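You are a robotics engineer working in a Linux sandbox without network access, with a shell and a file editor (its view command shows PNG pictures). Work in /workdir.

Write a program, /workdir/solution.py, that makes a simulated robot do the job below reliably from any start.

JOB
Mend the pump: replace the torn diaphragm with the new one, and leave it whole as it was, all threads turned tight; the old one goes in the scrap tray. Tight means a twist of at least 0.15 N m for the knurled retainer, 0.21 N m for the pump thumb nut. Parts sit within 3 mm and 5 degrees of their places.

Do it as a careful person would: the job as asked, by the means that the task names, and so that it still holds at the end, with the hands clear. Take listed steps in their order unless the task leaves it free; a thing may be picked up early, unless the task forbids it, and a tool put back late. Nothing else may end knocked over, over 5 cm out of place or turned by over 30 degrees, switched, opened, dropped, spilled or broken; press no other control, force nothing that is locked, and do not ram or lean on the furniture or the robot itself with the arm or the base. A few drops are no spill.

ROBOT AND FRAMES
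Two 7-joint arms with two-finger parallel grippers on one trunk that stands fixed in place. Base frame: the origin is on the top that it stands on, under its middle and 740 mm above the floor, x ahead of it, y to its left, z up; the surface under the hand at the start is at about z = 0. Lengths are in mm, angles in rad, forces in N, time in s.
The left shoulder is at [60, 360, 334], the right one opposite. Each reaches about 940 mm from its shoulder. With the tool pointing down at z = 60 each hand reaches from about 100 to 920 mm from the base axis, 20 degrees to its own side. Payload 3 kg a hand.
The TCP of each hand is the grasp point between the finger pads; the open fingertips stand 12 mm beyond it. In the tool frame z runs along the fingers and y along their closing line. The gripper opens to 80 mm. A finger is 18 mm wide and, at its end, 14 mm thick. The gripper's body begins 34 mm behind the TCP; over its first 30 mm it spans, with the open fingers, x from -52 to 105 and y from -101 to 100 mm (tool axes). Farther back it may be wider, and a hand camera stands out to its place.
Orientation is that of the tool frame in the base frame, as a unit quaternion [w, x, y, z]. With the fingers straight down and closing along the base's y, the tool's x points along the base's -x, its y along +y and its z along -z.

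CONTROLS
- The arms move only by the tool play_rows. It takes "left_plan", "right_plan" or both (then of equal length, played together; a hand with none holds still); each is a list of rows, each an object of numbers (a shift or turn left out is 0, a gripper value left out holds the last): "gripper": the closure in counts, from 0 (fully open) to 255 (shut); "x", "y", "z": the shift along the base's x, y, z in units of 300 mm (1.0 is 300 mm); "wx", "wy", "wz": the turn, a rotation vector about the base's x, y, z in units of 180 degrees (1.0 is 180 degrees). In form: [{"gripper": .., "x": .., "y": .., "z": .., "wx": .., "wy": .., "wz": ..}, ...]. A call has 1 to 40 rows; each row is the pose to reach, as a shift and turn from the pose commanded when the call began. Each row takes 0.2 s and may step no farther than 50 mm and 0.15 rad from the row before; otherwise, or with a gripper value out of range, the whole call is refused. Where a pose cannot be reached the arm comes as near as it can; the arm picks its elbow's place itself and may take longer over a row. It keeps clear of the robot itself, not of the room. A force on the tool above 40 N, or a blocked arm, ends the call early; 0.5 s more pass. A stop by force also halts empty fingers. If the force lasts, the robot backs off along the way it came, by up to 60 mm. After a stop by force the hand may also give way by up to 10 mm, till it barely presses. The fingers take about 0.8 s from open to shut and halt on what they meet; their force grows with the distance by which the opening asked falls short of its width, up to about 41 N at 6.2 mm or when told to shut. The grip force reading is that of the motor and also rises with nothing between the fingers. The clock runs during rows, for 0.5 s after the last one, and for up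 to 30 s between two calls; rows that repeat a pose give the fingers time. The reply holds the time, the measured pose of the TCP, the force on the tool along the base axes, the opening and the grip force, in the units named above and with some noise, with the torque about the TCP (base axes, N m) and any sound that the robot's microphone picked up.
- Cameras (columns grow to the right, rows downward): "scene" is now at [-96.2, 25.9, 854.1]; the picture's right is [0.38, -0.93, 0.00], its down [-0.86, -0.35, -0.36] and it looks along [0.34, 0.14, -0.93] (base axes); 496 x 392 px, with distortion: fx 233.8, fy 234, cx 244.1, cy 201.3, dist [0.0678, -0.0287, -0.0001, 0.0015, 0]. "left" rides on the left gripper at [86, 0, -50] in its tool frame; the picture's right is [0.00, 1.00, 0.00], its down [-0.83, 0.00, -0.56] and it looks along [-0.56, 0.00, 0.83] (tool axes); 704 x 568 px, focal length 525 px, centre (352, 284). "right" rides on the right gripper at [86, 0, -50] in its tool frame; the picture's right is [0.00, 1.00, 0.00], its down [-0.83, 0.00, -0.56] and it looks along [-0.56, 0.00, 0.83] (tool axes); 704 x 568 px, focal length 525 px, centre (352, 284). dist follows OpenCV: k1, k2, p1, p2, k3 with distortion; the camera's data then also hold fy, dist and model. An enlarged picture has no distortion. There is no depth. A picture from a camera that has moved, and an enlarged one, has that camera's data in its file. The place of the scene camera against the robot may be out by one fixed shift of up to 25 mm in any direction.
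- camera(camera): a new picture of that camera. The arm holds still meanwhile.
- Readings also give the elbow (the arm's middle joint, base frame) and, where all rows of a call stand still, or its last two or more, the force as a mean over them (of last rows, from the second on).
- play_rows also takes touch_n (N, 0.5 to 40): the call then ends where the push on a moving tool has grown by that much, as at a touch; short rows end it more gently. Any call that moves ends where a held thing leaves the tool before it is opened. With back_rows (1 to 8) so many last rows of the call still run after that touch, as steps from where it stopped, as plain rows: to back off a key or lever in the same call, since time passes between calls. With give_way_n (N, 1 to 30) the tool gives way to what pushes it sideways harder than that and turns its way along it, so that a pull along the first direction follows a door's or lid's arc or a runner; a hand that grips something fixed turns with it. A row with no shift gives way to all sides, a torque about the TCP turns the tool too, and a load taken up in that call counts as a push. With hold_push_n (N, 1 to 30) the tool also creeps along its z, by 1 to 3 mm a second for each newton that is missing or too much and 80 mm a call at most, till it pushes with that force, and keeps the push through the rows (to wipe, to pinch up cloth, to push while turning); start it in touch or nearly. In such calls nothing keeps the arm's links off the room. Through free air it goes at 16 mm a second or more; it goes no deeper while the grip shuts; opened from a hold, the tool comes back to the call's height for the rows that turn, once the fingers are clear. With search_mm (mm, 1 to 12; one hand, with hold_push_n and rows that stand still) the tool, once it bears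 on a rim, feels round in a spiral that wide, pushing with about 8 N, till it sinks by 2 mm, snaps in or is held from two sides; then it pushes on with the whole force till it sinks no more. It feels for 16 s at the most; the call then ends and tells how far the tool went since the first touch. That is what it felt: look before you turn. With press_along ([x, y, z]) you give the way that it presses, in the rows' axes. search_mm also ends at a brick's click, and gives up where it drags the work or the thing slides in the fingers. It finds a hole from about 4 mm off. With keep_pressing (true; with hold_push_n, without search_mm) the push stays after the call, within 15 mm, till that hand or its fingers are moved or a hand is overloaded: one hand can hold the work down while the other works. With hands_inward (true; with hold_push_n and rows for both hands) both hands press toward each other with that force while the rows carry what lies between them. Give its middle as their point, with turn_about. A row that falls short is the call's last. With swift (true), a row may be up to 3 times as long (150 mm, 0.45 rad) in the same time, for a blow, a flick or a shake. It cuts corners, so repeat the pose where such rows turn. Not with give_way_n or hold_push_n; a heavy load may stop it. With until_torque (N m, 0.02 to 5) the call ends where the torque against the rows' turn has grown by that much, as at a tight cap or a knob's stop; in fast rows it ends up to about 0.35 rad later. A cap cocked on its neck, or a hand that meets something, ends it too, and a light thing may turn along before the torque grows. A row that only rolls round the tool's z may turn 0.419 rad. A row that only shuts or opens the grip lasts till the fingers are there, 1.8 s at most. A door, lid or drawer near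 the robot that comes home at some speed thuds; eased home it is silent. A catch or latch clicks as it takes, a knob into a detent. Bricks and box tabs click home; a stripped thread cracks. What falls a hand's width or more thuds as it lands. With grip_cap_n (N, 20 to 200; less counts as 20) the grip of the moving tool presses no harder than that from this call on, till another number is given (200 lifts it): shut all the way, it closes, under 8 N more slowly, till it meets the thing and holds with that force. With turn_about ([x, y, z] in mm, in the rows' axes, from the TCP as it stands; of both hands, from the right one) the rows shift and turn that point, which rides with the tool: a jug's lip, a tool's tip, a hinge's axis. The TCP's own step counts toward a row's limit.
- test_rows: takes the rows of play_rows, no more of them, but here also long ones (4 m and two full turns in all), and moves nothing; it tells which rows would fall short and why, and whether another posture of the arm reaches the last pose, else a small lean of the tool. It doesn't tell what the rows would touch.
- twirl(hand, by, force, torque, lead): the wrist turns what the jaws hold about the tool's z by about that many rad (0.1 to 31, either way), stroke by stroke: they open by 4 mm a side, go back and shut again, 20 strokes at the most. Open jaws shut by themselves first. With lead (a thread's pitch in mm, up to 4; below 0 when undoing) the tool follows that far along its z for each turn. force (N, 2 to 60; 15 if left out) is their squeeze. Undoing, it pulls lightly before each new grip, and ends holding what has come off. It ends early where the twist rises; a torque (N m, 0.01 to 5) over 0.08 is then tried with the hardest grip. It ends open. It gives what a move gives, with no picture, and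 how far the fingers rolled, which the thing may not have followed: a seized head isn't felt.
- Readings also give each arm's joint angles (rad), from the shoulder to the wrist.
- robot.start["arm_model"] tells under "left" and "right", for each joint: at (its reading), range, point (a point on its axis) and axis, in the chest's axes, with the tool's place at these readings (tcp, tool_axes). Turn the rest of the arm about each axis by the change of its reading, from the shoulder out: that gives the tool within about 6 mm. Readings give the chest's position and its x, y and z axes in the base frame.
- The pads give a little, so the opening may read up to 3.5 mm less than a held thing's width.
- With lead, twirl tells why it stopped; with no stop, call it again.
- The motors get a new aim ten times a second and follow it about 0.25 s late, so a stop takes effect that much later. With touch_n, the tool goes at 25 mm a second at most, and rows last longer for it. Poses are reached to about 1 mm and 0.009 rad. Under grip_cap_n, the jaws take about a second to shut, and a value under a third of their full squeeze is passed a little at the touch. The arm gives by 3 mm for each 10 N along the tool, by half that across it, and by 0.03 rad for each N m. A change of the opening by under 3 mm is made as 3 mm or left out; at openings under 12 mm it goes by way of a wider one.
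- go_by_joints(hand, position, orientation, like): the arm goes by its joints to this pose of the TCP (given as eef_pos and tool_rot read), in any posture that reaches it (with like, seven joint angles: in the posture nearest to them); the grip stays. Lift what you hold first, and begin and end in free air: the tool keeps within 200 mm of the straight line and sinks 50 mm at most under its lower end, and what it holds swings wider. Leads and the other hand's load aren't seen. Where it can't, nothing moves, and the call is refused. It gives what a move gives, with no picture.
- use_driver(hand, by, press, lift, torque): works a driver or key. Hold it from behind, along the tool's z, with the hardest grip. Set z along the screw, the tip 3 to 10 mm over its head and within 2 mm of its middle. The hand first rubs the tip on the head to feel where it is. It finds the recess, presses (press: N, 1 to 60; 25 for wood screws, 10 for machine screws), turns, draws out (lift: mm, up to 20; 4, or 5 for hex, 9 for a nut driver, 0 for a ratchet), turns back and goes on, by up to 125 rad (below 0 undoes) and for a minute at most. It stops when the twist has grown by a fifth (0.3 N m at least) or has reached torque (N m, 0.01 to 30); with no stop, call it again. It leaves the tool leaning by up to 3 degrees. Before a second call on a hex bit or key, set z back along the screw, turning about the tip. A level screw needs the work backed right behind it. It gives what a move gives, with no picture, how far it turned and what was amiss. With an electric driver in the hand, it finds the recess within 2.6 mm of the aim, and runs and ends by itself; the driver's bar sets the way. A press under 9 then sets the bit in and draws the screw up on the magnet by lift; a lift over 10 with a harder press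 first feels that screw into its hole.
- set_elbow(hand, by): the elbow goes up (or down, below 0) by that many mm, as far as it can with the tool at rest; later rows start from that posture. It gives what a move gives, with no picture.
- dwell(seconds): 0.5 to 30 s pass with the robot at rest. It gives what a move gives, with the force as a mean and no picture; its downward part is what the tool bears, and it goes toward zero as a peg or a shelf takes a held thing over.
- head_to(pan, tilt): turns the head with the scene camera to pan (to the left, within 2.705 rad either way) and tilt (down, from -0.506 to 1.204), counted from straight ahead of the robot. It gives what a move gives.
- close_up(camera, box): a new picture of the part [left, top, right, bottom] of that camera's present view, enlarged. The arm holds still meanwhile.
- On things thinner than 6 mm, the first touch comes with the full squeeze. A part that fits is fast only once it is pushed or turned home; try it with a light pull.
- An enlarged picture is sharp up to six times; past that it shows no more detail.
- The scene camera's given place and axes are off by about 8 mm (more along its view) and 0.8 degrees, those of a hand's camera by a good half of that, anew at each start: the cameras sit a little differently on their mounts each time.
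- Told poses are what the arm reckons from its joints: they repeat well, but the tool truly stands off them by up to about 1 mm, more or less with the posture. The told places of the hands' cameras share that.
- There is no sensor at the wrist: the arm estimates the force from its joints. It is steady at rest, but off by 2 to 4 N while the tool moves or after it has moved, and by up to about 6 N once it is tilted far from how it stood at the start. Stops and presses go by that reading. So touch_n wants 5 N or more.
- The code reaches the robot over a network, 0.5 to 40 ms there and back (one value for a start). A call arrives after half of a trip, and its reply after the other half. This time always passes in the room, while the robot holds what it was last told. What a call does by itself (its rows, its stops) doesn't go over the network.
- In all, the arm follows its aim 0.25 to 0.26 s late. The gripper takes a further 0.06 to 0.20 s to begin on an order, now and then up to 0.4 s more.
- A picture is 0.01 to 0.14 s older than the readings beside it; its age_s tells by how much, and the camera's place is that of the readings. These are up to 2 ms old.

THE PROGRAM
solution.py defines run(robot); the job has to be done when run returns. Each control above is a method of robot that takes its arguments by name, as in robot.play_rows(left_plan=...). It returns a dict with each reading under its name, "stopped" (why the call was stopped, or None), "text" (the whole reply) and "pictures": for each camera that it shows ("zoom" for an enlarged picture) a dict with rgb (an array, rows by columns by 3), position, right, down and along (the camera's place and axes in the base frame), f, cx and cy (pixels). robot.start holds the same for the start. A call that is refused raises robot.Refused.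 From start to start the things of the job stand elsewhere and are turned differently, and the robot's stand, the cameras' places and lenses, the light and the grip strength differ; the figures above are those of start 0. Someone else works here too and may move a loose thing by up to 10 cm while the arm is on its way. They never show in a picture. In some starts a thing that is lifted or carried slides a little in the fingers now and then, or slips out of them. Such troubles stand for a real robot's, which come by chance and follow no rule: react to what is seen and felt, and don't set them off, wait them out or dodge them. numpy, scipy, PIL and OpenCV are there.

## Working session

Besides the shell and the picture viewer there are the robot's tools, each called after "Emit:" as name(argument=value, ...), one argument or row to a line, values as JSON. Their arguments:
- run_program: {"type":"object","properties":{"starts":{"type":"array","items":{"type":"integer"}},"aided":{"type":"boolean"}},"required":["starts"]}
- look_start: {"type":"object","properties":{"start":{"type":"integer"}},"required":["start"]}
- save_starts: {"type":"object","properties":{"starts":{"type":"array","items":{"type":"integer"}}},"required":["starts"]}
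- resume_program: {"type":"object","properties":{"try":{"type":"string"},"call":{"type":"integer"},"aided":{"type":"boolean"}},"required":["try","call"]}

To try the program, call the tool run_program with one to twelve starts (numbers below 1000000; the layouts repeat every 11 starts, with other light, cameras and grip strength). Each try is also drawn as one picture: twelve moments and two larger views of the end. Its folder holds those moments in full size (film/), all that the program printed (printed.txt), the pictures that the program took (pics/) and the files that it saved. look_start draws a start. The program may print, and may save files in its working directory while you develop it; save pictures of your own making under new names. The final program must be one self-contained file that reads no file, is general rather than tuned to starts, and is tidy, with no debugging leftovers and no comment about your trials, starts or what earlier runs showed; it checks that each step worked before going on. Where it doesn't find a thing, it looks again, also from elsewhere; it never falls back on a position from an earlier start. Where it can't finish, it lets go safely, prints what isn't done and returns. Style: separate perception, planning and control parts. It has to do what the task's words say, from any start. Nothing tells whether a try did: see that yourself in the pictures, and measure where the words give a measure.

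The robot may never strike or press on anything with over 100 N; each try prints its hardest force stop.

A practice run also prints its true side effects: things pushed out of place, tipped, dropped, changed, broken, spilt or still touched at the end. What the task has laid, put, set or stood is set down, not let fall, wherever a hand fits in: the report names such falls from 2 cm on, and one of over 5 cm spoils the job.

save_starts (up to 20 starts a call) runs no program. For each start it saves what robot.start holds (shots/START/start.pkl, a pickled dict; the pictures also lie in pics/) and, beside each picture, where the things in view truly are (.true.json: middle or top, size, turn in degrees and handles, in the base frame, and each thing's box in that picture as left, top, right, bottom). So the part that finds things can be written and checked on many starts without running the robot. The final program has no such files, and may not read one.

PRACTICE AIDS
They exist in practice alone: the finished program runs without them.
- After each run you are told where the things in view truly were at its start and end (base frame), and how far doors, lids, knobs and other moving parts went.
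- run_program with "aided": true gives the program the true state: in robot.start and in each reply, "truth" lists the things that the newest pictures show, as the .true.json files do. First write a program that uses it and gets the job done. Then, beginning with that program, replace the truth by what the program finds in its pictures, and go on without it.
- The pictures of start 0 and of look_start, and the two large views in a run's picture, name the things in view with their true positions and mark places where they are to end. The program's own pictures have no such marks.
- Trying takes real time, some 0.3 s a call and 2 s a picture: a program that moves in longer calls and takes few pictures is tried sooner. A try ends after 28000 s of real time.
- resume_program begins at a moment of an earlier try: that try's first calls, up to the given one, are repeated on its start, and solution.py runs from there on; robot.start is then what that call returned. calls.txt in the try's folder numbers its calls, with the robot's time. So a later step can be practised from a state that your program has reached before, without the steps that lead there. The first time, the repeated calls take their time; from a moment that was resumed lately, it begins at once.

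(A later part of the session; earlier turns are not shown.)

Emit:
run_program(
  starts=[11,12,13,14,15,16,17,18,19,20,21],
  aided=true,
)

```text
start 11: the program ran to its end; ended at 678 s after 336 calls; force stops 1, the hardest at 40 N; side effects: none; picture: runs/025_start11/film.png
truly, at the start (base frame, mm): pump body middle [163.0, 174.0, 71.0], turned -131.0 degrees; new diaphragm middle [223.0, 505.0, 22.0], turned -86.0 degrees; chamber plate middle [192.0, 208.0, 90.0], turned -131.0 degrees; valve plate middle [192.0, 208.0, 102.0], turned -131.0 degrees; head gasket middle [192.0, 208.0, 109.0], turned -131.0 degrees; pump head middle [185.0, 214.0, 121.0], turned -131.0 degrees; pump thumb nut middle [221.0, 241.0, 139.0], turned -131.0 degrees; pump thumb nut middle [163.0, 175.0, 139.0], turned -131.0 degrees; pump scrap top [162.0, -61.0, 4.0], turned -120.0 degrees; pump leaflet middle [444.0, 209.0, 133.0], turned -76.0 degrees; blue hose plug middle [426.0, 742.0, 15.0], turned -179.0 degrees; green hose plug middle [460.0, 742.0, 15.0], turned -179.0 degrees; blue hose plug middle [388.0, 742.0, 15.0], turned -177.0 degrees; green hose plug middle [498.0, 742.0, 15.0], turned 0.0 degrees; red hose plug middle [354.0, 742.0, 15.0], turned -180.0 degrees; red hose plug middle [316.0, 742.0, 15.0], turned 0.0 degrees
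truly, at the end (base frame, mm): new diaphragm middle [223.0, 505.0, 22.0], turned -86.0 degrees; chamber plate middle [601.0, -61.0, 8.0], turned -90.0 degrees; valve plate middle [545.0, -140.0, 5.0], turned -73.0 degrees; head gasket middle [464.0, -80.0, 22.0], turned -90.0 degrees; pump head middle [454.0, -81.0, 10.0], turned -90.0 degrees; knurled retainer middle [375.0, -71.0, 7.0], turned -67.0 degrees; pump thumb nut middle [391.0, -110.0, 9.0], turned -103.0 degrees; teal t-shirt middle [353.0, -337.0, 36.0], its own corners (two of the hem, then the upper outer ends) [[357.0, -417.0, 5.0], [349.0, -344.0, 5.0], [451.0, -288.0, 5.0], [276.0, -392.0, 5.0]], the middle of its top edge [376.0, -253.0, 9.0], 20% lying open; soft goods tote middle [362.0, -340.0, 45.0], turned -90.0 degrees; spares board middle [186.0, 543.0, 14.0], turned -86.0 degrees

start 12: the program ran to its end; ended at 629 s after 313 calls; force stops 0; side effects: none; picture: runs/025_start12/film.png
truly, at the start (base frame, mm): pump body middle [144.0, 142.0, 71.0], turned -76.0 degrees; new diaphragm middle [160.0, 484.0, 22.0], turned -108.0 degrees; chamber plate middle [133.0, 185.0, 90.0], turned -76.0 degrees; head gasket middle [133.0, 185.0, 109.0], turned -76.0 degrees; pump head middle [123.0, 183.0, 121.0], turned -76.0 degrees; pump thumb nut middle [123.0, 228.0, 139.0], turned -76.0 degrees; pump thumb nut middle [144.0, 143.0, 139.0], turned -76.0 degrees; pump scrap top [182.0, -117.0, 4.0], turned -102.0 degrees; pump leaflet middle [478.0, 218.0, 133.0], turned -80.0 degrees; blue hose plug middle [388.0, 692.0, 15.0], turned -177.0 degrees; red hose plug middle [354.0, 692.0, 15.0], turned -180.0 degrees; blue hose plug middle [426.0, 692.0,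 15.0], turned -179.0 degrees
truly, at the end (base frame, mm): pump body middle [240.0, 69.0, 71.0], turned -56.0 degrees; new diaphragm middle [160.0, 484.0, 22.0], turned -108.0 degrees; chamber plate middle [529.0, -71.0, 8.0], turned -73.0 degrees; valve plate middle [480.0, -171.0, 5.0], turned -90.0 degrees; head gasket middle [416.0, -81.0, 22.0], turned -90.0 degrees; pump head middle [407.0, -80.0, 10.0], turned -90.0 degrees; knurled retainer middle [552.0, -169.0, 7.0], turned -53.0 degrees; pump thumb nut middle [401.0, -159.0, 9.0], turned -108.0 degrees; pump thumb nut middle [312.0, -119.0, 9.0], turned -108.0 degrees; torn diaphragm middle [186.0, -107.0, 6.0], turned -151.0 degrees; pump scrap top [182.0, -117.0, 4.0], turned -102.0 degrees; teal t-shirt middle [353.0, -387.0, 36.0], its own corners (two of the hem, then the upper outer ends) [[357.0, -466.0, 5.0], [349.0, -394.0, 5.0], [451.0, -338.0, 5.0], [276.0, -442.0, 5.0]], the middle of its top edge [376.0, -303.0, 9.0], 20% lying open; soft goods tote middle [362.0, -390.0, 45.0], turned -90.0 degrees; red hose plug middle [354.0, 692.0, 15.0], turned -180.0 degrees; sensor hose board middle [362.0, 766.0, 4.0], turned -90.0 degrees; red hose middle [335.0, 784.0, 11.0]

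start 13: the program ran to its end; ended at 689 s after 345 calls; force stops 1, the hardest at 40 N; side effects: none; picture: runs/025_start13/film.png
truly, at the start (base frame, mm): pump body middle [176.0, 100.0, 71.0], turned -60.0 degrees; new diaphragm middle [217.0, 489.0, 22.0], turned -105.0 degrees; chamber plate middle [154.0, 139.0, 90.0], turned -60.0 degrees; valve plate middle [154.0, 139.0, 102.0], turned -60.0 degrees; head gasket middle [154.0, 139.0, 109.0], turned -60.0 degrees; pump head middle [145.0, 134.0, 121.0], turned -60.0 degrees; pump thumb nut middle [132.0, 177.0, 139.0], turned -60.0 degrees; pump thumb nut middle [175.0, 101.0, 139.0], turned -60.0 degrees; pump leaflet middle [480.0, 223.0, 133.0], turned -79.0 degrees; green hose plug middle [460.0, 692.0, 15.0], turned -179.0 degrees; green hose plug middle [498.0, 692.0, 15.0], turned 0.0 degrees; blue hose plug middle [426.0, 692.0, 15.0], turned -179.0 degrees; blue hose plug middle [388.0, 692.0, 15.0], turned -177.0 degrees; red hose plug middle [354.0, 692.0, 15.0], turned -180.0 degrees; red hose plug middle [316.0, 692.0, 15.0], turned 0.0 degrees; yellow hose plug middle [282.0, 692.0, 15.0], turned -178.0 degrees
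truly, at the end (base frame, mm): pump body middle [276.0, 2.0, 71.0], turned -49.0 degrees; new diaphragm middle [217.0, 489.0, 22.0], turned -105.0 degrees; chamber plate middle [560.0, -180.0, 8.0], turned -90.0 degrees; valve plate middle [520.0, -59.0, 5.0], turned -90.0 degrees; head gasket middle [466.0, -169.0, 22.0], turned -90.0 degrees; pump head middle [454.0, -170.0, 10.0], turned -90.0 degrees; knurled retainer middle [592.0, -100.0, 7.0], turned -126.0 degrees; pump thumb nut middle [424.0, -101.0, 9.0], turned -91.0 degrees; torn diaphragm middle [143.0, -120.0, 6.0], turned -143.0 degrees; teal t-shirt middle [353.0, -387.0, 36.0], its own corners (two of the hem, then the upper outer ends) [[357.0, -466.0, 5.0], [349.0, -394.0, 5.0], [451.0, -338.0, 5.0], [276.0, -442.0, 5.0]], the middle of its top edge [376.0, -303.0, 9.0], 20% lying open; soft goods tote middle [362.0, -390.0, 45.0], turned -90.0 degrees; red hose plug middle [316.0, 692.0, 15.0], turned 0.0 degrees; red hose plug middle [354.0, 692.0, 15.0], turned -180.0 degrees; yellow hose plug middle [282.0, 692.0, 15.0], turned -178.0 degrees; blue hose plug middle [388.0, 692.0, 15.0], turned -177.0 degrees; blue hose plug middle [426.0, 692.0, 15.0], turned -179.0 degrees

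start 14: the program ran to its end; ended at 633 s after 316 calls; force stops 0; side effects: none; picture: runs/025_start14/film.png
truly, at the start (base frame, mm): pump body middle [226.0, 144.0, 71.0], turned -47.0 degrees; new diaphragm middle [234.0, 503.0, 22.0], turned -76.0 degrees; chamber plate middle [195.0, 177.0, 90.0], turned -47.0 degrees; valve plate middle [195.0, 177.0, 102.0], turned -47.0 degrees; head gasket middle [195.0, 177.0, 109.0], turned -47.0 degrees; pump head middle [188.0, 170.0, 121.0], turned -47.0 degrees; pump thumb nut middle [165.0, 209.0, 139.0], turned -47.0 degrees; pump thumb nut middle [225.0, 145.0, 139.0], turned -47.0 degrees; pump scrap top [129.0, -132.0, 4.0], turned -97.0 degrees; pump leaflet middle [505.0, 194.0, 133.0], turned -94.0 degrees; blue hose plug middle [426.0, 692.0, 15.0], turned -179.0 degrees; blue hose plug middle [388.0, 692.0, 15.0], turned -177.0 degrees; green hose plug middle [460.0, 692.0, 15.0], turned -179.0 degrees; spares board middle [190.0, 534.0, 14.0], turned -76.0 degrees; green hose plug middle [498.0, 692.0, 15.0], turned 0.0 degrees
truly, at the end (base frame, mm): pump body middle [237.0, 56.0, 71.0], turned -60.0 degrees; new diaphragm middle [234.0, 503.0, 22.0], turned -76.0 degrees; chamber plate middle [552.0, -220.0, 8.0], turned -73.0 degrees; valve plate middle [504.0, -100.0, 5.0], turned -90.0 degrees; head gasket middle [416.0, -119.0, 22.0], turned -90.0 degrees; pump head middle [407.0, -119.0, 10.0], turned -90.0 degrees; knurled retainer middle [576.0, -141.0, 7.0], turned -69.0 degrees; pump thumb nut middle [368.0, -160.0, 9.0], turned -89.0 degrees; pump thumb nut middle [304.0, -108.0, 9.0], turned -107.0 degrees; torn diaphragm middle [125.0, -126.0,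 6.0], turned -140.0 degrees; pump scrap top [126.0, -131.0, 4.0], turned -97.0 degrees; teal t-shirt middle [353.0, -387.0, 36.0], its own corners (two of the hem, then the upper outer ends) [[357.0, -466.0, 5.0], [349.0, -394.0, 5.0], [451.0, -338.0, 5.0], [276.0, -442.0, 5.0]], the middle of its top edge [376.0, -303.0, 9.0], 20% lying open; soft goods tote middle [362.0, -390.0, 45.0], turned -90.0 degrees; sensor hose board middle [362.0, 766.0, 4.0], turned -90.0 degrees; spares board middle [190.0, 534.0, 14.0], turned -76.0 degrees

start 15: the program ran to its end; ended at 636 s after 315 calls; force stops 0; side effects: none; picture: runs/025_start15/film.png
truly, at the start (base frame, mm): pump body middle [112.0, 191.0, 71.0], turned -150.0 degrees; new diaphragm middle [182.0, 499.0, 22.0], turned -94.0 degrees; chamber plate middle [151.0, 214.0, 90.0], turned -150.0 degrees; valve plate middle [151.0, 214.0, 102.0], turned -150.0 degrees; head gasket middle [151.0, 214.0, 109.0], turned -150.0 degrees; pump head middle [146.0, 223.0, 121.0], turned -150.0 degrees; pump thumb nut middle [189.0, 236.0, 139.0], turned -150.0 degrees; pump thumb nut middle [113.0, 192.0, 139.0], turned -150.0 degrees; pump scrap top [184.0, -112.0, 4.0], turned -73.0 degrees; pump leaflet middle [488.0, 170.0, 133.0], turned -90.0 degrees
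truly, at the end (base frame, mm): pump body middle [247.0, 86.0, 71.0], turned -76.0 degrees; new diaphragm middle [182.0, 499.0, 22.0], turned -94.0 degrees; chamber plate middle [592.0, -232.0, 8.0], turned -89.0 degrees; valve plate middle [512.0, -171.0, 5.0], turned -90.0 degrees; head gasket middle [424.0, -141.0, 22.0], turned -90.0 degrees; pump head middle [415.0, -141.0, 10.0], turned -90.0 degrees; knurled retainer middle [585.0, -150.0, 7.0], turned -53.0 degrees; pump thumb nut middle [352.0, -170.0, 9.0], turned -89.0 degrees; pump thumb nut middle [312.0, -110.0, 9.0], turned -108.0 degrees; torn diaphragm middle [188.0, -104.0, 6.0], turned -152.0 degrees; pump scrap top [184.0, -113.0, 4.0], turned -74.0 degrees; teal t-shirt middle [353.0, -387.0, 36.0], its own corners (two of the hem, then the upper outer ends) [[357.0, -466.0, 5.0], [349.0, -394.0, 5.0], [451.0, -338.0, 5.0], [276.0, -442.0, 5.0]], the middle of its top edge [376.0, -303.0, 9.0], 20% lying open; soft goods tote middle [362.0, -390.0, 45.0], turned -90.0 degrees; red hose plug middle [316.0, 692.0, 15.0], turned 0.0 degrees; red hose plug middle [354.0, 692.0, 15.0], turned -180.0 degrees; yellow hose plug middle [282.0, 692.0, 15.0], turned -178.0 degrees

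start 16: the program ran to its end; ended at 675 s after 342 calls; force stops 0; side effects: none; picture: runs/025_start16/film.png
truly, at the start (base frame, mm): pump body middle [161.0, 175.0, 71.0], turned -106.0 degrees; new diaphragm middle [232.0, 508.0, 22.0], turned -86.0 degrees; chamber plate middle [173.0, 218.0, 90.0], turned -106.0 degrees; valve plate middle [173.0, 218.0, 102.0], turned -106.0 degrees; head gasket middle [173.0, 218.0, 109.0], turned -106.0 degrees; pump head middle [164.0, 221.0, 121.0], turned -106.0 degrees; pump thumb nut middle [186.0, 260.0, 139.0], turned -106.0 degrees; pump thumb nut middle [161.0, 176.0, 139.0], turned -106.0 degrees; pump scrap top [144.0, -67.0, 4.0], turned -100.0 degrees; pump leaflet middle [443.0, 269.0, 133.0], turned -84.0 degrees; blue hose plug middle [388.0, 742.0, 15.0], turned -177.0 degrees; red hose plug middle [354.0, 742.0, 15.0], turned -180.0 degrees; blue hose plug middle [426.0, 742.0, 15.0], turned -179.0 degrees; red hose plug middle [316.0, 742.0, 15.0], turned 0.0 degrees
truly, at the end (base frame, mm): pump body middle [246.0, 94.0, 71.0], turned -74.0 degrees; new diaphragm middle [232.0, 508.0, 22.0], turned -86.0 degrees; chamber plate middle [512.0, -110.0, 8.0], turned -90.0 degrees; valve plate middle [440.0, -20.0, 5.0], turned -74.0 degrees; head gasket middle [393.0, -109.0, 22.0], turned -90.0 degrees; pump head middle [382.0, -110.0, 10.0], turned -90.0 degrees; knurled retainer middle [512.0, -11.0, 7.0], turned -54.0 degrees; pump thumb nut middle [352.0, -21.0, 9.0], turned -88.0 degrees; pump thumb nut middle [282.0, -91.0, 9.0], turned -105.0 degrees; torn diaphragm middle [146.0, -55.0, 6.0], turned -140.0 degrees; pump scrap top [142.0, -67.0, 4.0], turned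 -100.0 degrees; teal t-shirt middle [353.0, -337.0, 36.0], its own corners (two of the hem, then the upper outer ends) [[357.0, -416.0, 5.0], [349.0, -344.0, 5.0], [451.0, -288.0, 5.0], [276.0, -392.0, 5.0]], the middle of its top edge [376.0, -253.0, 9.0], 20% lying open; soft goods tote middle [362.0, -340.0, 45.0], turned -90.0 degrees; red hose plug middle [354.0, 742.0, 15.0], turned -180.0 degrees; blue hose plug middle [388.0, 742.0, 15.0], turned -177.0 degrees; blue hose plug middle [426.0, 742.0, 15.0], turned -179.0 degrees

start 17: the program ran to its end; ended at 635 s after 314 calls; force stops 0; side effects: none; picture: runs/025_start17/film.png
truly, at the start (base frame, mm): pump body middle [206.0, 155.0, 71.0], turned -52.0 degrees; new diaphragm middle [210.0, 470.0, 22.0], turned -110.0 degrees; chamber plate middle [178.0, 190.0, 90.0], turned -52.0 degrees; valve plate middle [178.0, 190.0, 102.0], turned -52.0 degrees; head gasket middle [178.0, 190.0, 109.0], turned -52.0 degrees; pump head middle [170.0, 184.0, 121.0], turned -52.0 degrees; pump thumb nut middle [151.0, 224.0, 139.0], turned -52.0 degrees; pump thumb nut middle [205.0, 155.0, 139.0], turned -52.0 degrees; pump leaflet middle [485.0, 188.0, 133.0], turned -86.0 degrees
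truly, at the end (base frame, mm): new diaphragm middle [210.0, 470.0, 22.0], turned -110.0 degrees; chamber plate middle [560.0, -90.0, 8.0], turned -90.0 degrees; valve plate middle [496.0, -170.0, 5.0], turned -90.0 degrees; teal t-shirt middle [353.0, -387.0, 36.0], its own corners (two of the hem, then the upper outer ends) [[357.0, -466.0, 5.0], [349.0, -394.0, 5.0], [451.0, -338.0, 5.0], [276.0, -442.0, 5.0]], the middle of its top edge [376.0, -303.0, 9.0], 20% lying open; soft goods tote middle [362.0, -390.0, 45.0], turned -90.0 degrees; spares board middle [190.0, 520.0, 14.0], turned -110.0 degrees

start 18: the program ran to its end; ended at 631 s after 312 calls; force stops 0; side effects: none; picture: runs/025_start18/film.png
truly, at the start (base frame, mm): pump body middle [147.0, 150.0, 71.0], turned -99.0 degrees; chamber plate middle [154.0, 195.0, 90.0], turned -99.0 degrees; head gasket middle [154.0, 195.0, 109.0], turned -99.0 degrees; pump head middle [144.0, 196.0, 121.0], turned -99.0 degrees; pump thumb nut middle [160.0, 238.0, 139.0], turned -99.0 degrees; pump thumb nut middle [147.0, 151.0, 139.0], turned -99.0 degrees; pump scrap top [155.0, -106.0, 4.0], turned -70.0 degrees; pump leaflet middle [505.0, 159.0, 133.0], turned -84.0 degrees; blue hose plug middle [426.0, 692.0, 15.0], turned -179.0 degrees; green hose plug middle [460.0, 692.0, 15.0], turned -179.0 degrees; blue hose plug middle [388.0, 692.0, 15.0], turned -177.0 degrees; green hose plug middle [498.0, 692.0, 15.0], turned 0.0 degrees; red hose plug middle [354.0, 692.0, 15.0], turned -180.0 degrees; red hose plug middle [316.0, 692.0, 15.0], turned 0.0 degrees; yellow hose plug middle [282.0, 692.0, 15.0], turned -178.0 degrees; sensor hose board middle [362.0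, 766.0, 4.0], turned -90.0 degrees
truly, at the end (base frame, mm): pump body middle [235.0, 67.0, 71.0], turned -69.0 degrees; new diaphragm middle [195.0, 464.0, 22.0], turned -103.0 degrees; chamber plate middle [576.0, -199.0, 8.0], turned -90.0 degrees; valve plate middle [488.0, -139.0, 5.0], turned -90.0 degrees; head gasket middle [399.0, -128.0, 22.0], turned -90.0 degrees; pump head middle [390.0, -129.0, 10.0], turned -90.0 degrees; knurled retainer middle [560.0, -120.0, 7.0], turned -60.0 degrees; pump thumb nut middle [353.0, -171.0, 9.0], turned -107.0 degrees; pump thumb nut middle [288.0, -101.0, 9.0], turned -107.0 degrees; torn diaphragm middle [161.0, -96.0, 6.0], turned -146.0 degrees; pump scrap top [155.0, -106.0, 4.0], turned -70.0 degrees; teal t-shirt middle [353.0, -387.0, 36.0], its own corners (two of the hem, then the upper outer ends) [[357.0, -466.0, 5.0], [349.0, -394.0, 5.0], [451.0, -338.0, 5.0], [276.0, -442.0, 5.0]], the middle of its top edge [376.0, -303.0, 9.0], 20% lying open; soft goods tote middle [362.0, -390.0, 45.0], turned -90.0 degrees; sensor hose board middle [362.0, 766.0, 4.0], turned -90.0 degrees; green hose plug middle [498.0, 692.0, 15.0], turned 0.0 degrees; spares board middle [169.0, 511.0, 14.0], turned -103.0 degrees

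start 19: the program ran to its end; ended at 602 s after 299 calls; force stops 0; side effects: none; picture: runs/025_start19/film.png
truly, at the start (base frame, mm): pump body middle [235.0, 79.0, 71.0], turned -83.0 degrees; new diaphragm middle [208.0, 511.0, 22.0], turned -66.0 degrees; chamber plate middle [229.0, 124.0, 90.0], turned -83.0 degrees; head gasket middle [229.0, 124.0, 109.0], turned -83.0 degrees; pump head middle [219.0, 122.0, 121.0], turned -83.0 degrees; pump thumb nut middle [224.0, 167.0, 139.0], turned -83.0 degrees; pump thumb nut middle [235.0, 80.0, 139.0], turned -83.0 degrees; pump scrap top [127.0, -140.0, 4.0], turned -90.0 degrees; pump leaflet middle [498.0, 214.0, 133.0], turned -78.0 degrees
truly, at the end (base frame, mm): pump body middle [235.0, 79.0, 71.0], turned -83.0 degrees; new diaphragm middle [208.0, 511.0, 22.0], turned -66.0 degrees; chamber plate middle [503.0, -90.0, 8.0], turned -90.0 degrees; valve plate middle [423.0, -160.0, 5.0], turned -107.0 degrees; head gasket middle [384.0, -50.0, 22.0], turned -90.0 degrees; pump head middle [373.0, -51.0, 10.0], turned -90.0 degrees; knurled retainer middle [496.0, -170.0, 7.0], turned -57.0 degrees; pump thumb nut middle [343.0, -161.0, 9.0], turned -105.0 degrees; pump thumb nut middle [279.0, -90.0, 9.0], turned -108.0 degrees; torn diaphragm middle [130.0, -131.0, 6.0], turned -140.0 degrees; pump scrap top [127.0, -140.0, 4.0], turned -90.0 degrees; teal t-shirt middle [353.0, -387.0, 36.0], its own corners (two of the hem, then the upper outer ends) [[357.0, -466.0, 5.0], [349.0, -394.0, 5.0], [451.0, -338.0, 5.0], [276.0, -442.0, 5.0]], the middle of its top edge [376.0, -303.0, 9.0], 20% lying open; soft goods tote middle [362.0, -390.0, 45.0], turned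 -90.0 degrees; red hose plug middle [316.0, 692.0, 15.0], turned 0.0 degrees; red hose plug middle [354.0, 692.0, 15.0], turned -180.0 degrees; yellow hose plug middle [282.0, 692.0, 15.0], turned -178.0 degrees

start 20: the program ran to its end; ended at 638 s after 329 calls; force stops 0; side effects: none; picture: runs/025_start20/film.png
truly, at the start (base frame, mm): pump body middle [187.0, 120.0, 71.0], turned -120.0 degrees; new diaphragm middle [221.0, 490.0, 22.0], turned -97.0 degrees; chamber plate middle [210.0, 159.0, 90.0], turned -120.0 degrees; valve plate middle [210.0, 159.0, 102.0], turned -120.0 degrees; head gasket middle [210.0, 159.0, 109.0], turned -120.0 degrees; pump head middle [201.0, 164.0, 121.0], turned -120.0 degrees; pump thumb nut middle [232.0, 197.0, 139.0], turned -120.0 degrees; pump thumb nut middle [188.0, 120.0, 139.0], turned -120.0 degrees; pump leaflet middle [498.0, 192.0, 133.0], turned -87.0 degrees; spares board middle [191.0, 534.0, 14.0], turned -97.0 degrees; yellow hose plug middle [282.0, 692.0, 15.0], turned -178.0 degrees; red hose plug middle [316.0, 692.0, 15.0], turned 0.0 degrees; yellow hose plug middle [244.0, 692.0, 15.0], turned -179.0 degrees; red hose plug middle [354.0, 692.0, 15.0], turned -180.0 degrees; blue hose plug middle [388.0, 692.0, 15.0], turned -177.0 degrees
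truly, at the end (base frame, mm): pump body middle [225.0, 95.0, 71.0], turned -100.0 degrees; new diaphragm middle [221.0, 490.0, 22.0], turned -97.0 degrees; chamber plate middle [536.0, -91.0, 8.0], turned -90.0 degrees; valve plate middle [473.0, -161.0, 5.0], turned -73.0 degrees; head gasket middle [401.0, -100.0, 22.0], turned -90.0 degrees; pump head middle [391.0, -101.0, 10.0], turned -90.0 degrees; knurled retainer middle [296.0, -29.0, 7.0], turned -86.0 degrees; pump thumb nut middle [352.0, -161.0, 9.0], turned -108.0 degrees; pump thumb nut middle [288.0, -99.0, 9.0], turned -108.0 degrees; torn diaphragm middle [156.0, -99.0, 6.0], turned -144.0 degrees; pump scrap top [151.0, -108.0, 4.0], turned -106.0 degrees; teal t-shirt middle [353.0, -387.0, 36.0], its own corners (two of the hem, then the upper outer ends) [[357.0, -466.0, 5.0], [349.0, -394.0, 5.0], [451.0, -338.0, 5.0], [276.0, -442.0, 5.0]], the middle of its top edge [376.0, -303.0, 9.0], 20% lying open; soft goods tote middle [362.0, -390.0, 45.0], turned -90.0 degrees; red hose plug middle [316.0, 692.0, 15.0], turned 0.0 degrees; red hose plug middle [354.0, 692.0, 15.0], turned -180.0 degrees; yellow hose plug middle [282.0, 692.0, 15.0], turned -178.0 degrees

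start 21: the program ran to its end; ended at 658 s after 333 calls; force stops 1, the hardest at 40 N; side effects: none; picture: runs/025_start21/film.png
truly, at the start (base frame, mm): pump body middle [207.0, 282.0, 71.0], turned -95.0 degrees; new diaphragm middle [159.0, 479.0, 22.0], turned -108.0 degrees; chamber plate middle [211.0, 327.0, 90.0], turned -95.0 degrees; valve plate middle [211.0, 327.0, 102.0], turned -95.0 degrees; head gasket middle [211.0, 327.0, 109.0], turned -95.0 degrees; pump head middle [201.0, 328.0, 121.0], turned -95.0 degrees; pump thumb nut middle [215.0, 371.0, 139.0], turned -95.0 degrees; pump thumb nut middle [207.0, 283.0, 139.0], turned -95.0 degrees; pump scrap top [153.0, -134.0, 4.0], turned -98.0 degrees; pump leaflet middle [457.0, 220.0, 133.0], turned -93.0 degrees; yellow hose plug middle [244.0, 692.0, 15.0], turned -179.0 degrees; yellow hose middle [262.0, 783.0, 11.0]; yellow hose plug middle [282.0, 692.0, 15.0], turned -178.0 degrees; red hose plug middle [316.0, 692.0, 15.0], turned 0.0 degrees; red hose middle [335.0, 784.0, 11.0]; red hose plug middle [354.0, 692.0, 15.0], turned -180.0 degrees
truly, at the end (base frame, mm): pump body middle [222.0, 78.0, 71.0], turned -89.0 degrees; new diaphragm middle [159.0, 479.0, 22.0], turned -108.0 degrees; chamber plate middle [496.0, -69.0, 8.0], turned -73.0 degrees; valve plate middle [448.0, -169.0, 5.0], turned -90.0 degrees; head gasket middle [393.0, -60.0, 22.0], turned -90.0 degrees; pump head middle [382.0, -60.0, 10.0], turned -90.0 degrees; knurled retainer middle [520.0, -169.0, 7.0], turned -53.0 degrees; pump thumb nut middle [344.0, -161.0, 9.0], turned -86.0 degrees; pump thumb nut middle [288.0, -101.0, 9.0], turned -106.0 degrees; torn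 diaphragm middle [160.0, -124.0, 6.0], turned -146.0 degrees; pump scrap top [154.0, -133.0, 4.0], turned -98.0 degrees; teal t-shirt middle [353.0, -387.0, 36.0], its own corners (two of the hem, then the upper outer ends) [[357.0, -466.0, 5.0], [349.0, -394.0, 5.0], [451.0, -338.0, 5.0], [276.0, -442.0, 5.0]], the middle of its top edge [376.0, -303.0, 9.0], 20% lying open; soft goods tote middle [362.0, -390.0, 45.0], turned -90.0 degrees; sensor hose board middle [362.0, 766.0, 4.0], turned -90.0 degrees; green hose plug middle [498.0, 692.0, 15.0], turned 0.0 degrees; spares board middle [138.0, 528.0, 14.0], turned -108.0 degrees
```

```bash
cd /workdir && ls runs | tail -20 && wc -l src/*
```

```text
023_start2
023_start3
023_start4
023_start5
023_start6
023_start7
023_start8
023_start9
024_start3
025_start11
025_start12
025_start13
025_start14
025_start15
025_start16
025_start17
025_start18
025_start19
025_start20
025_start21
  130 src/a_geom.py
  222 src/b_parts.py
  361 src/c_percept.py
  210 src/d_plan.py
  302 src/e_control.py
  450 src/f_job.py
 1675 total
```

```bash
cd /workdir && for d in runs/025_start*; do echo == $d; grep -n "PRINT\|REFUSED" $d/log.txt | cut -c1-200 | tail -6; done
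```

```text
== runs/025_start11
289:  500.4 PRINT Trouble: the right arm did not get there: stopped in row 2 (right hand): the force on the tool passed its limit at 40 N (the readings are from after the stop); the commanded pose is 
381:  583.2 PRINT Trouble: the left arm has no way to [297. 658. 190.].
405:  605.2 PRINT Trouble: the views of the new diaphragm do not agree.
435:  635.1 PRINT Trouble: the views of the new diaphragm do not agree.
465:  665.0 PRINT Trouble: the views of the new diaphragm do not agree.
466:  665.0 PRINT Giving up at 9 fetch the new diaphragm that went wrong too often
== runs/025_start12
345:  534.2 PRINT Trouble: the left arm has no way to [297. 658. 190.].
369:  556.0 PRINT Trouble: the views of the new diaphragm do not agree.
399:  585.9 PRINT Trouble: the views of the new diaphragm do not agree.
429:  615.9 PRINT Trouble: the views of the new diaphragm do not agree.
430:  615.9 PRINT Giving up at 9 fetch the new diaphragm that went wrong too often
== runs/025_start13
316:  525.4 PRINT Trouble: the right arm did not get there: stopped in row 9 (right hand): the force on the tool passed its limit at 40 N (the readings are from after the stop); the commanded pose is 
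391:  592.0 PRINT Trouble: the left arm has no way to [297. 658. 190.].
415:  614.4 PRINT Trouble: the views of the new diaphragm do not agree.
445:  644.8 PRINT Trouble: the views of the new diaphragm do not agree.
475:  675.3 PRINT Trouble: the views of the new diaphragm do not agree.
476:  675.3 PRINT Giving up at 9 fetch the new diaphragm that went wrong too often
== runs/025_start14
348:  539.9 PRINT Trouble: the left arm has no way to [297. 658. 190.].
372:  561.4 PRINT Trouble: the views of the new diaphragm do not agree.
402:  590.7 PRINT Trouble: the views of the new diaphragm do not agree.
432:  619.9 PRINT Trouble: the views of the new diaphragm do not agree.
433:  619.9 PRINT Giving up at 9 fetch the new diaphragm that went wrong too often
== runs/025_start15
347:  541.4 PRINT Trouble: the left arm has no way to [297. 658. 190.].
371:  563.3 PRINT Trouble: the views of the new diaphragm do not agree.
401:  593.0 PRINT Trouble: the views of the new diaphragm do not agree.
431:  622.5 PRINT Trouble: the views of the new diaphragm do not agree.
432:  622.5 PRINT Giving up at 9 fetch the new diaphragm that went wrong too often
== runs/025_start16
313:  515.3 PRINT Trouble: the right arm did not get there: out of reach.
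388:  580.0 PRINT Trouble: the left arm has no way to [297. 658. 190.].
412:  601.7 PRINT Trouble: the views of the new diaphragm do not agree.
442:  631.5 PRINT Trouble: the views of the new diaphragm do not agree.
472:  661.2 PRINT Trouble: the views of the new diaphragm do not agree.
473:  661.2 PRINT Giving up at 9 fetch the new diaphragm that went wrong too often
== runs/025_start17
346:  537.9 PRINT Trouble: the left arm has no way to [297. 658. 190.].
370:  560.3 PRINT Trouble: the views of the new diaphragm do not agree.
400:  590.7 PRINT Trouble: the views of the new diaphragm do not agree.
430:  621.2 PRINT Trouble: the views of the new diaphragm do not agree.
431:  621.2 PRINT Giving up at 9 fetch the new diaphragm that went wrong too often
== runs/025_start18
344:  534.5 PRINT Trouble: the left arm has no way to [297. 658. 190.].
368:  556.5 PRINT Trouble: the views of the new diaphragm do not agree.
398:  586.7 PRINT Trouble: the views of the new diaphragm do not agree.
428:  616.9 PRINT Trouble: the views of the new diaphragm do not agree.
429:  616.9 PRINT Giving up at 9 fetch the new diaphragm that went wrong too often
== runs/025_start19
332:  507.6 PRINT Trouble: the left arm has no way to [296. 658. 189.].
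356:  529.6 PRINT Trouble: the views of the new diaphragm do not agree.
386:  559.2 PRINT Trouble: the views of the new diaphragm do not agree.
416:  588.7 PRINT Trouble: the views of the new diaphragm do not agree.
417:  588.7 PRINT Giving up at 9 fetch the new diaphragm that went wrong too often
== runs/025_start20
311:  492.2 PRINT Trouble: the pump has been moved.
377:  544.6 PRINT Trouble: the left arm has no way to [297. 658. 189.].
401:  566.2 PRINT Trouble: the views of the new diaphragm do not agree.
431:  595.7 PRINT Trouble: the views of the new diaphragm do not agree.
461:  625.0 PRINT Trouble: the views of the new diaphragm do not agree.
462:  625.0 PRINT Giving up at 9 fetch the new diaphragm that went wrong too often
== runs/025_start21
288:  486.5 PRINT Trouble: the right arm did not get there: stopped in row 2 (right hand): the force on the tool passed its limit at 40 N (the readings are from after the stop); the commanded pose is 
378:  563.0 PRINT Trouble: the left arm has no way to [297. 658. 189.].
402:  584.2 PRINT Trouble: the views of the new diaphragm do not agree.
432:  614.2 PRINT Trouble: the views of the new diaphragm do not agree.
462:  644.1 PRINT Trouble: the views of the new diaphragm do not agree.
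463:  644.1 PRINT Giving up at 9 fetch the new diaphragm that went wrong too often
```

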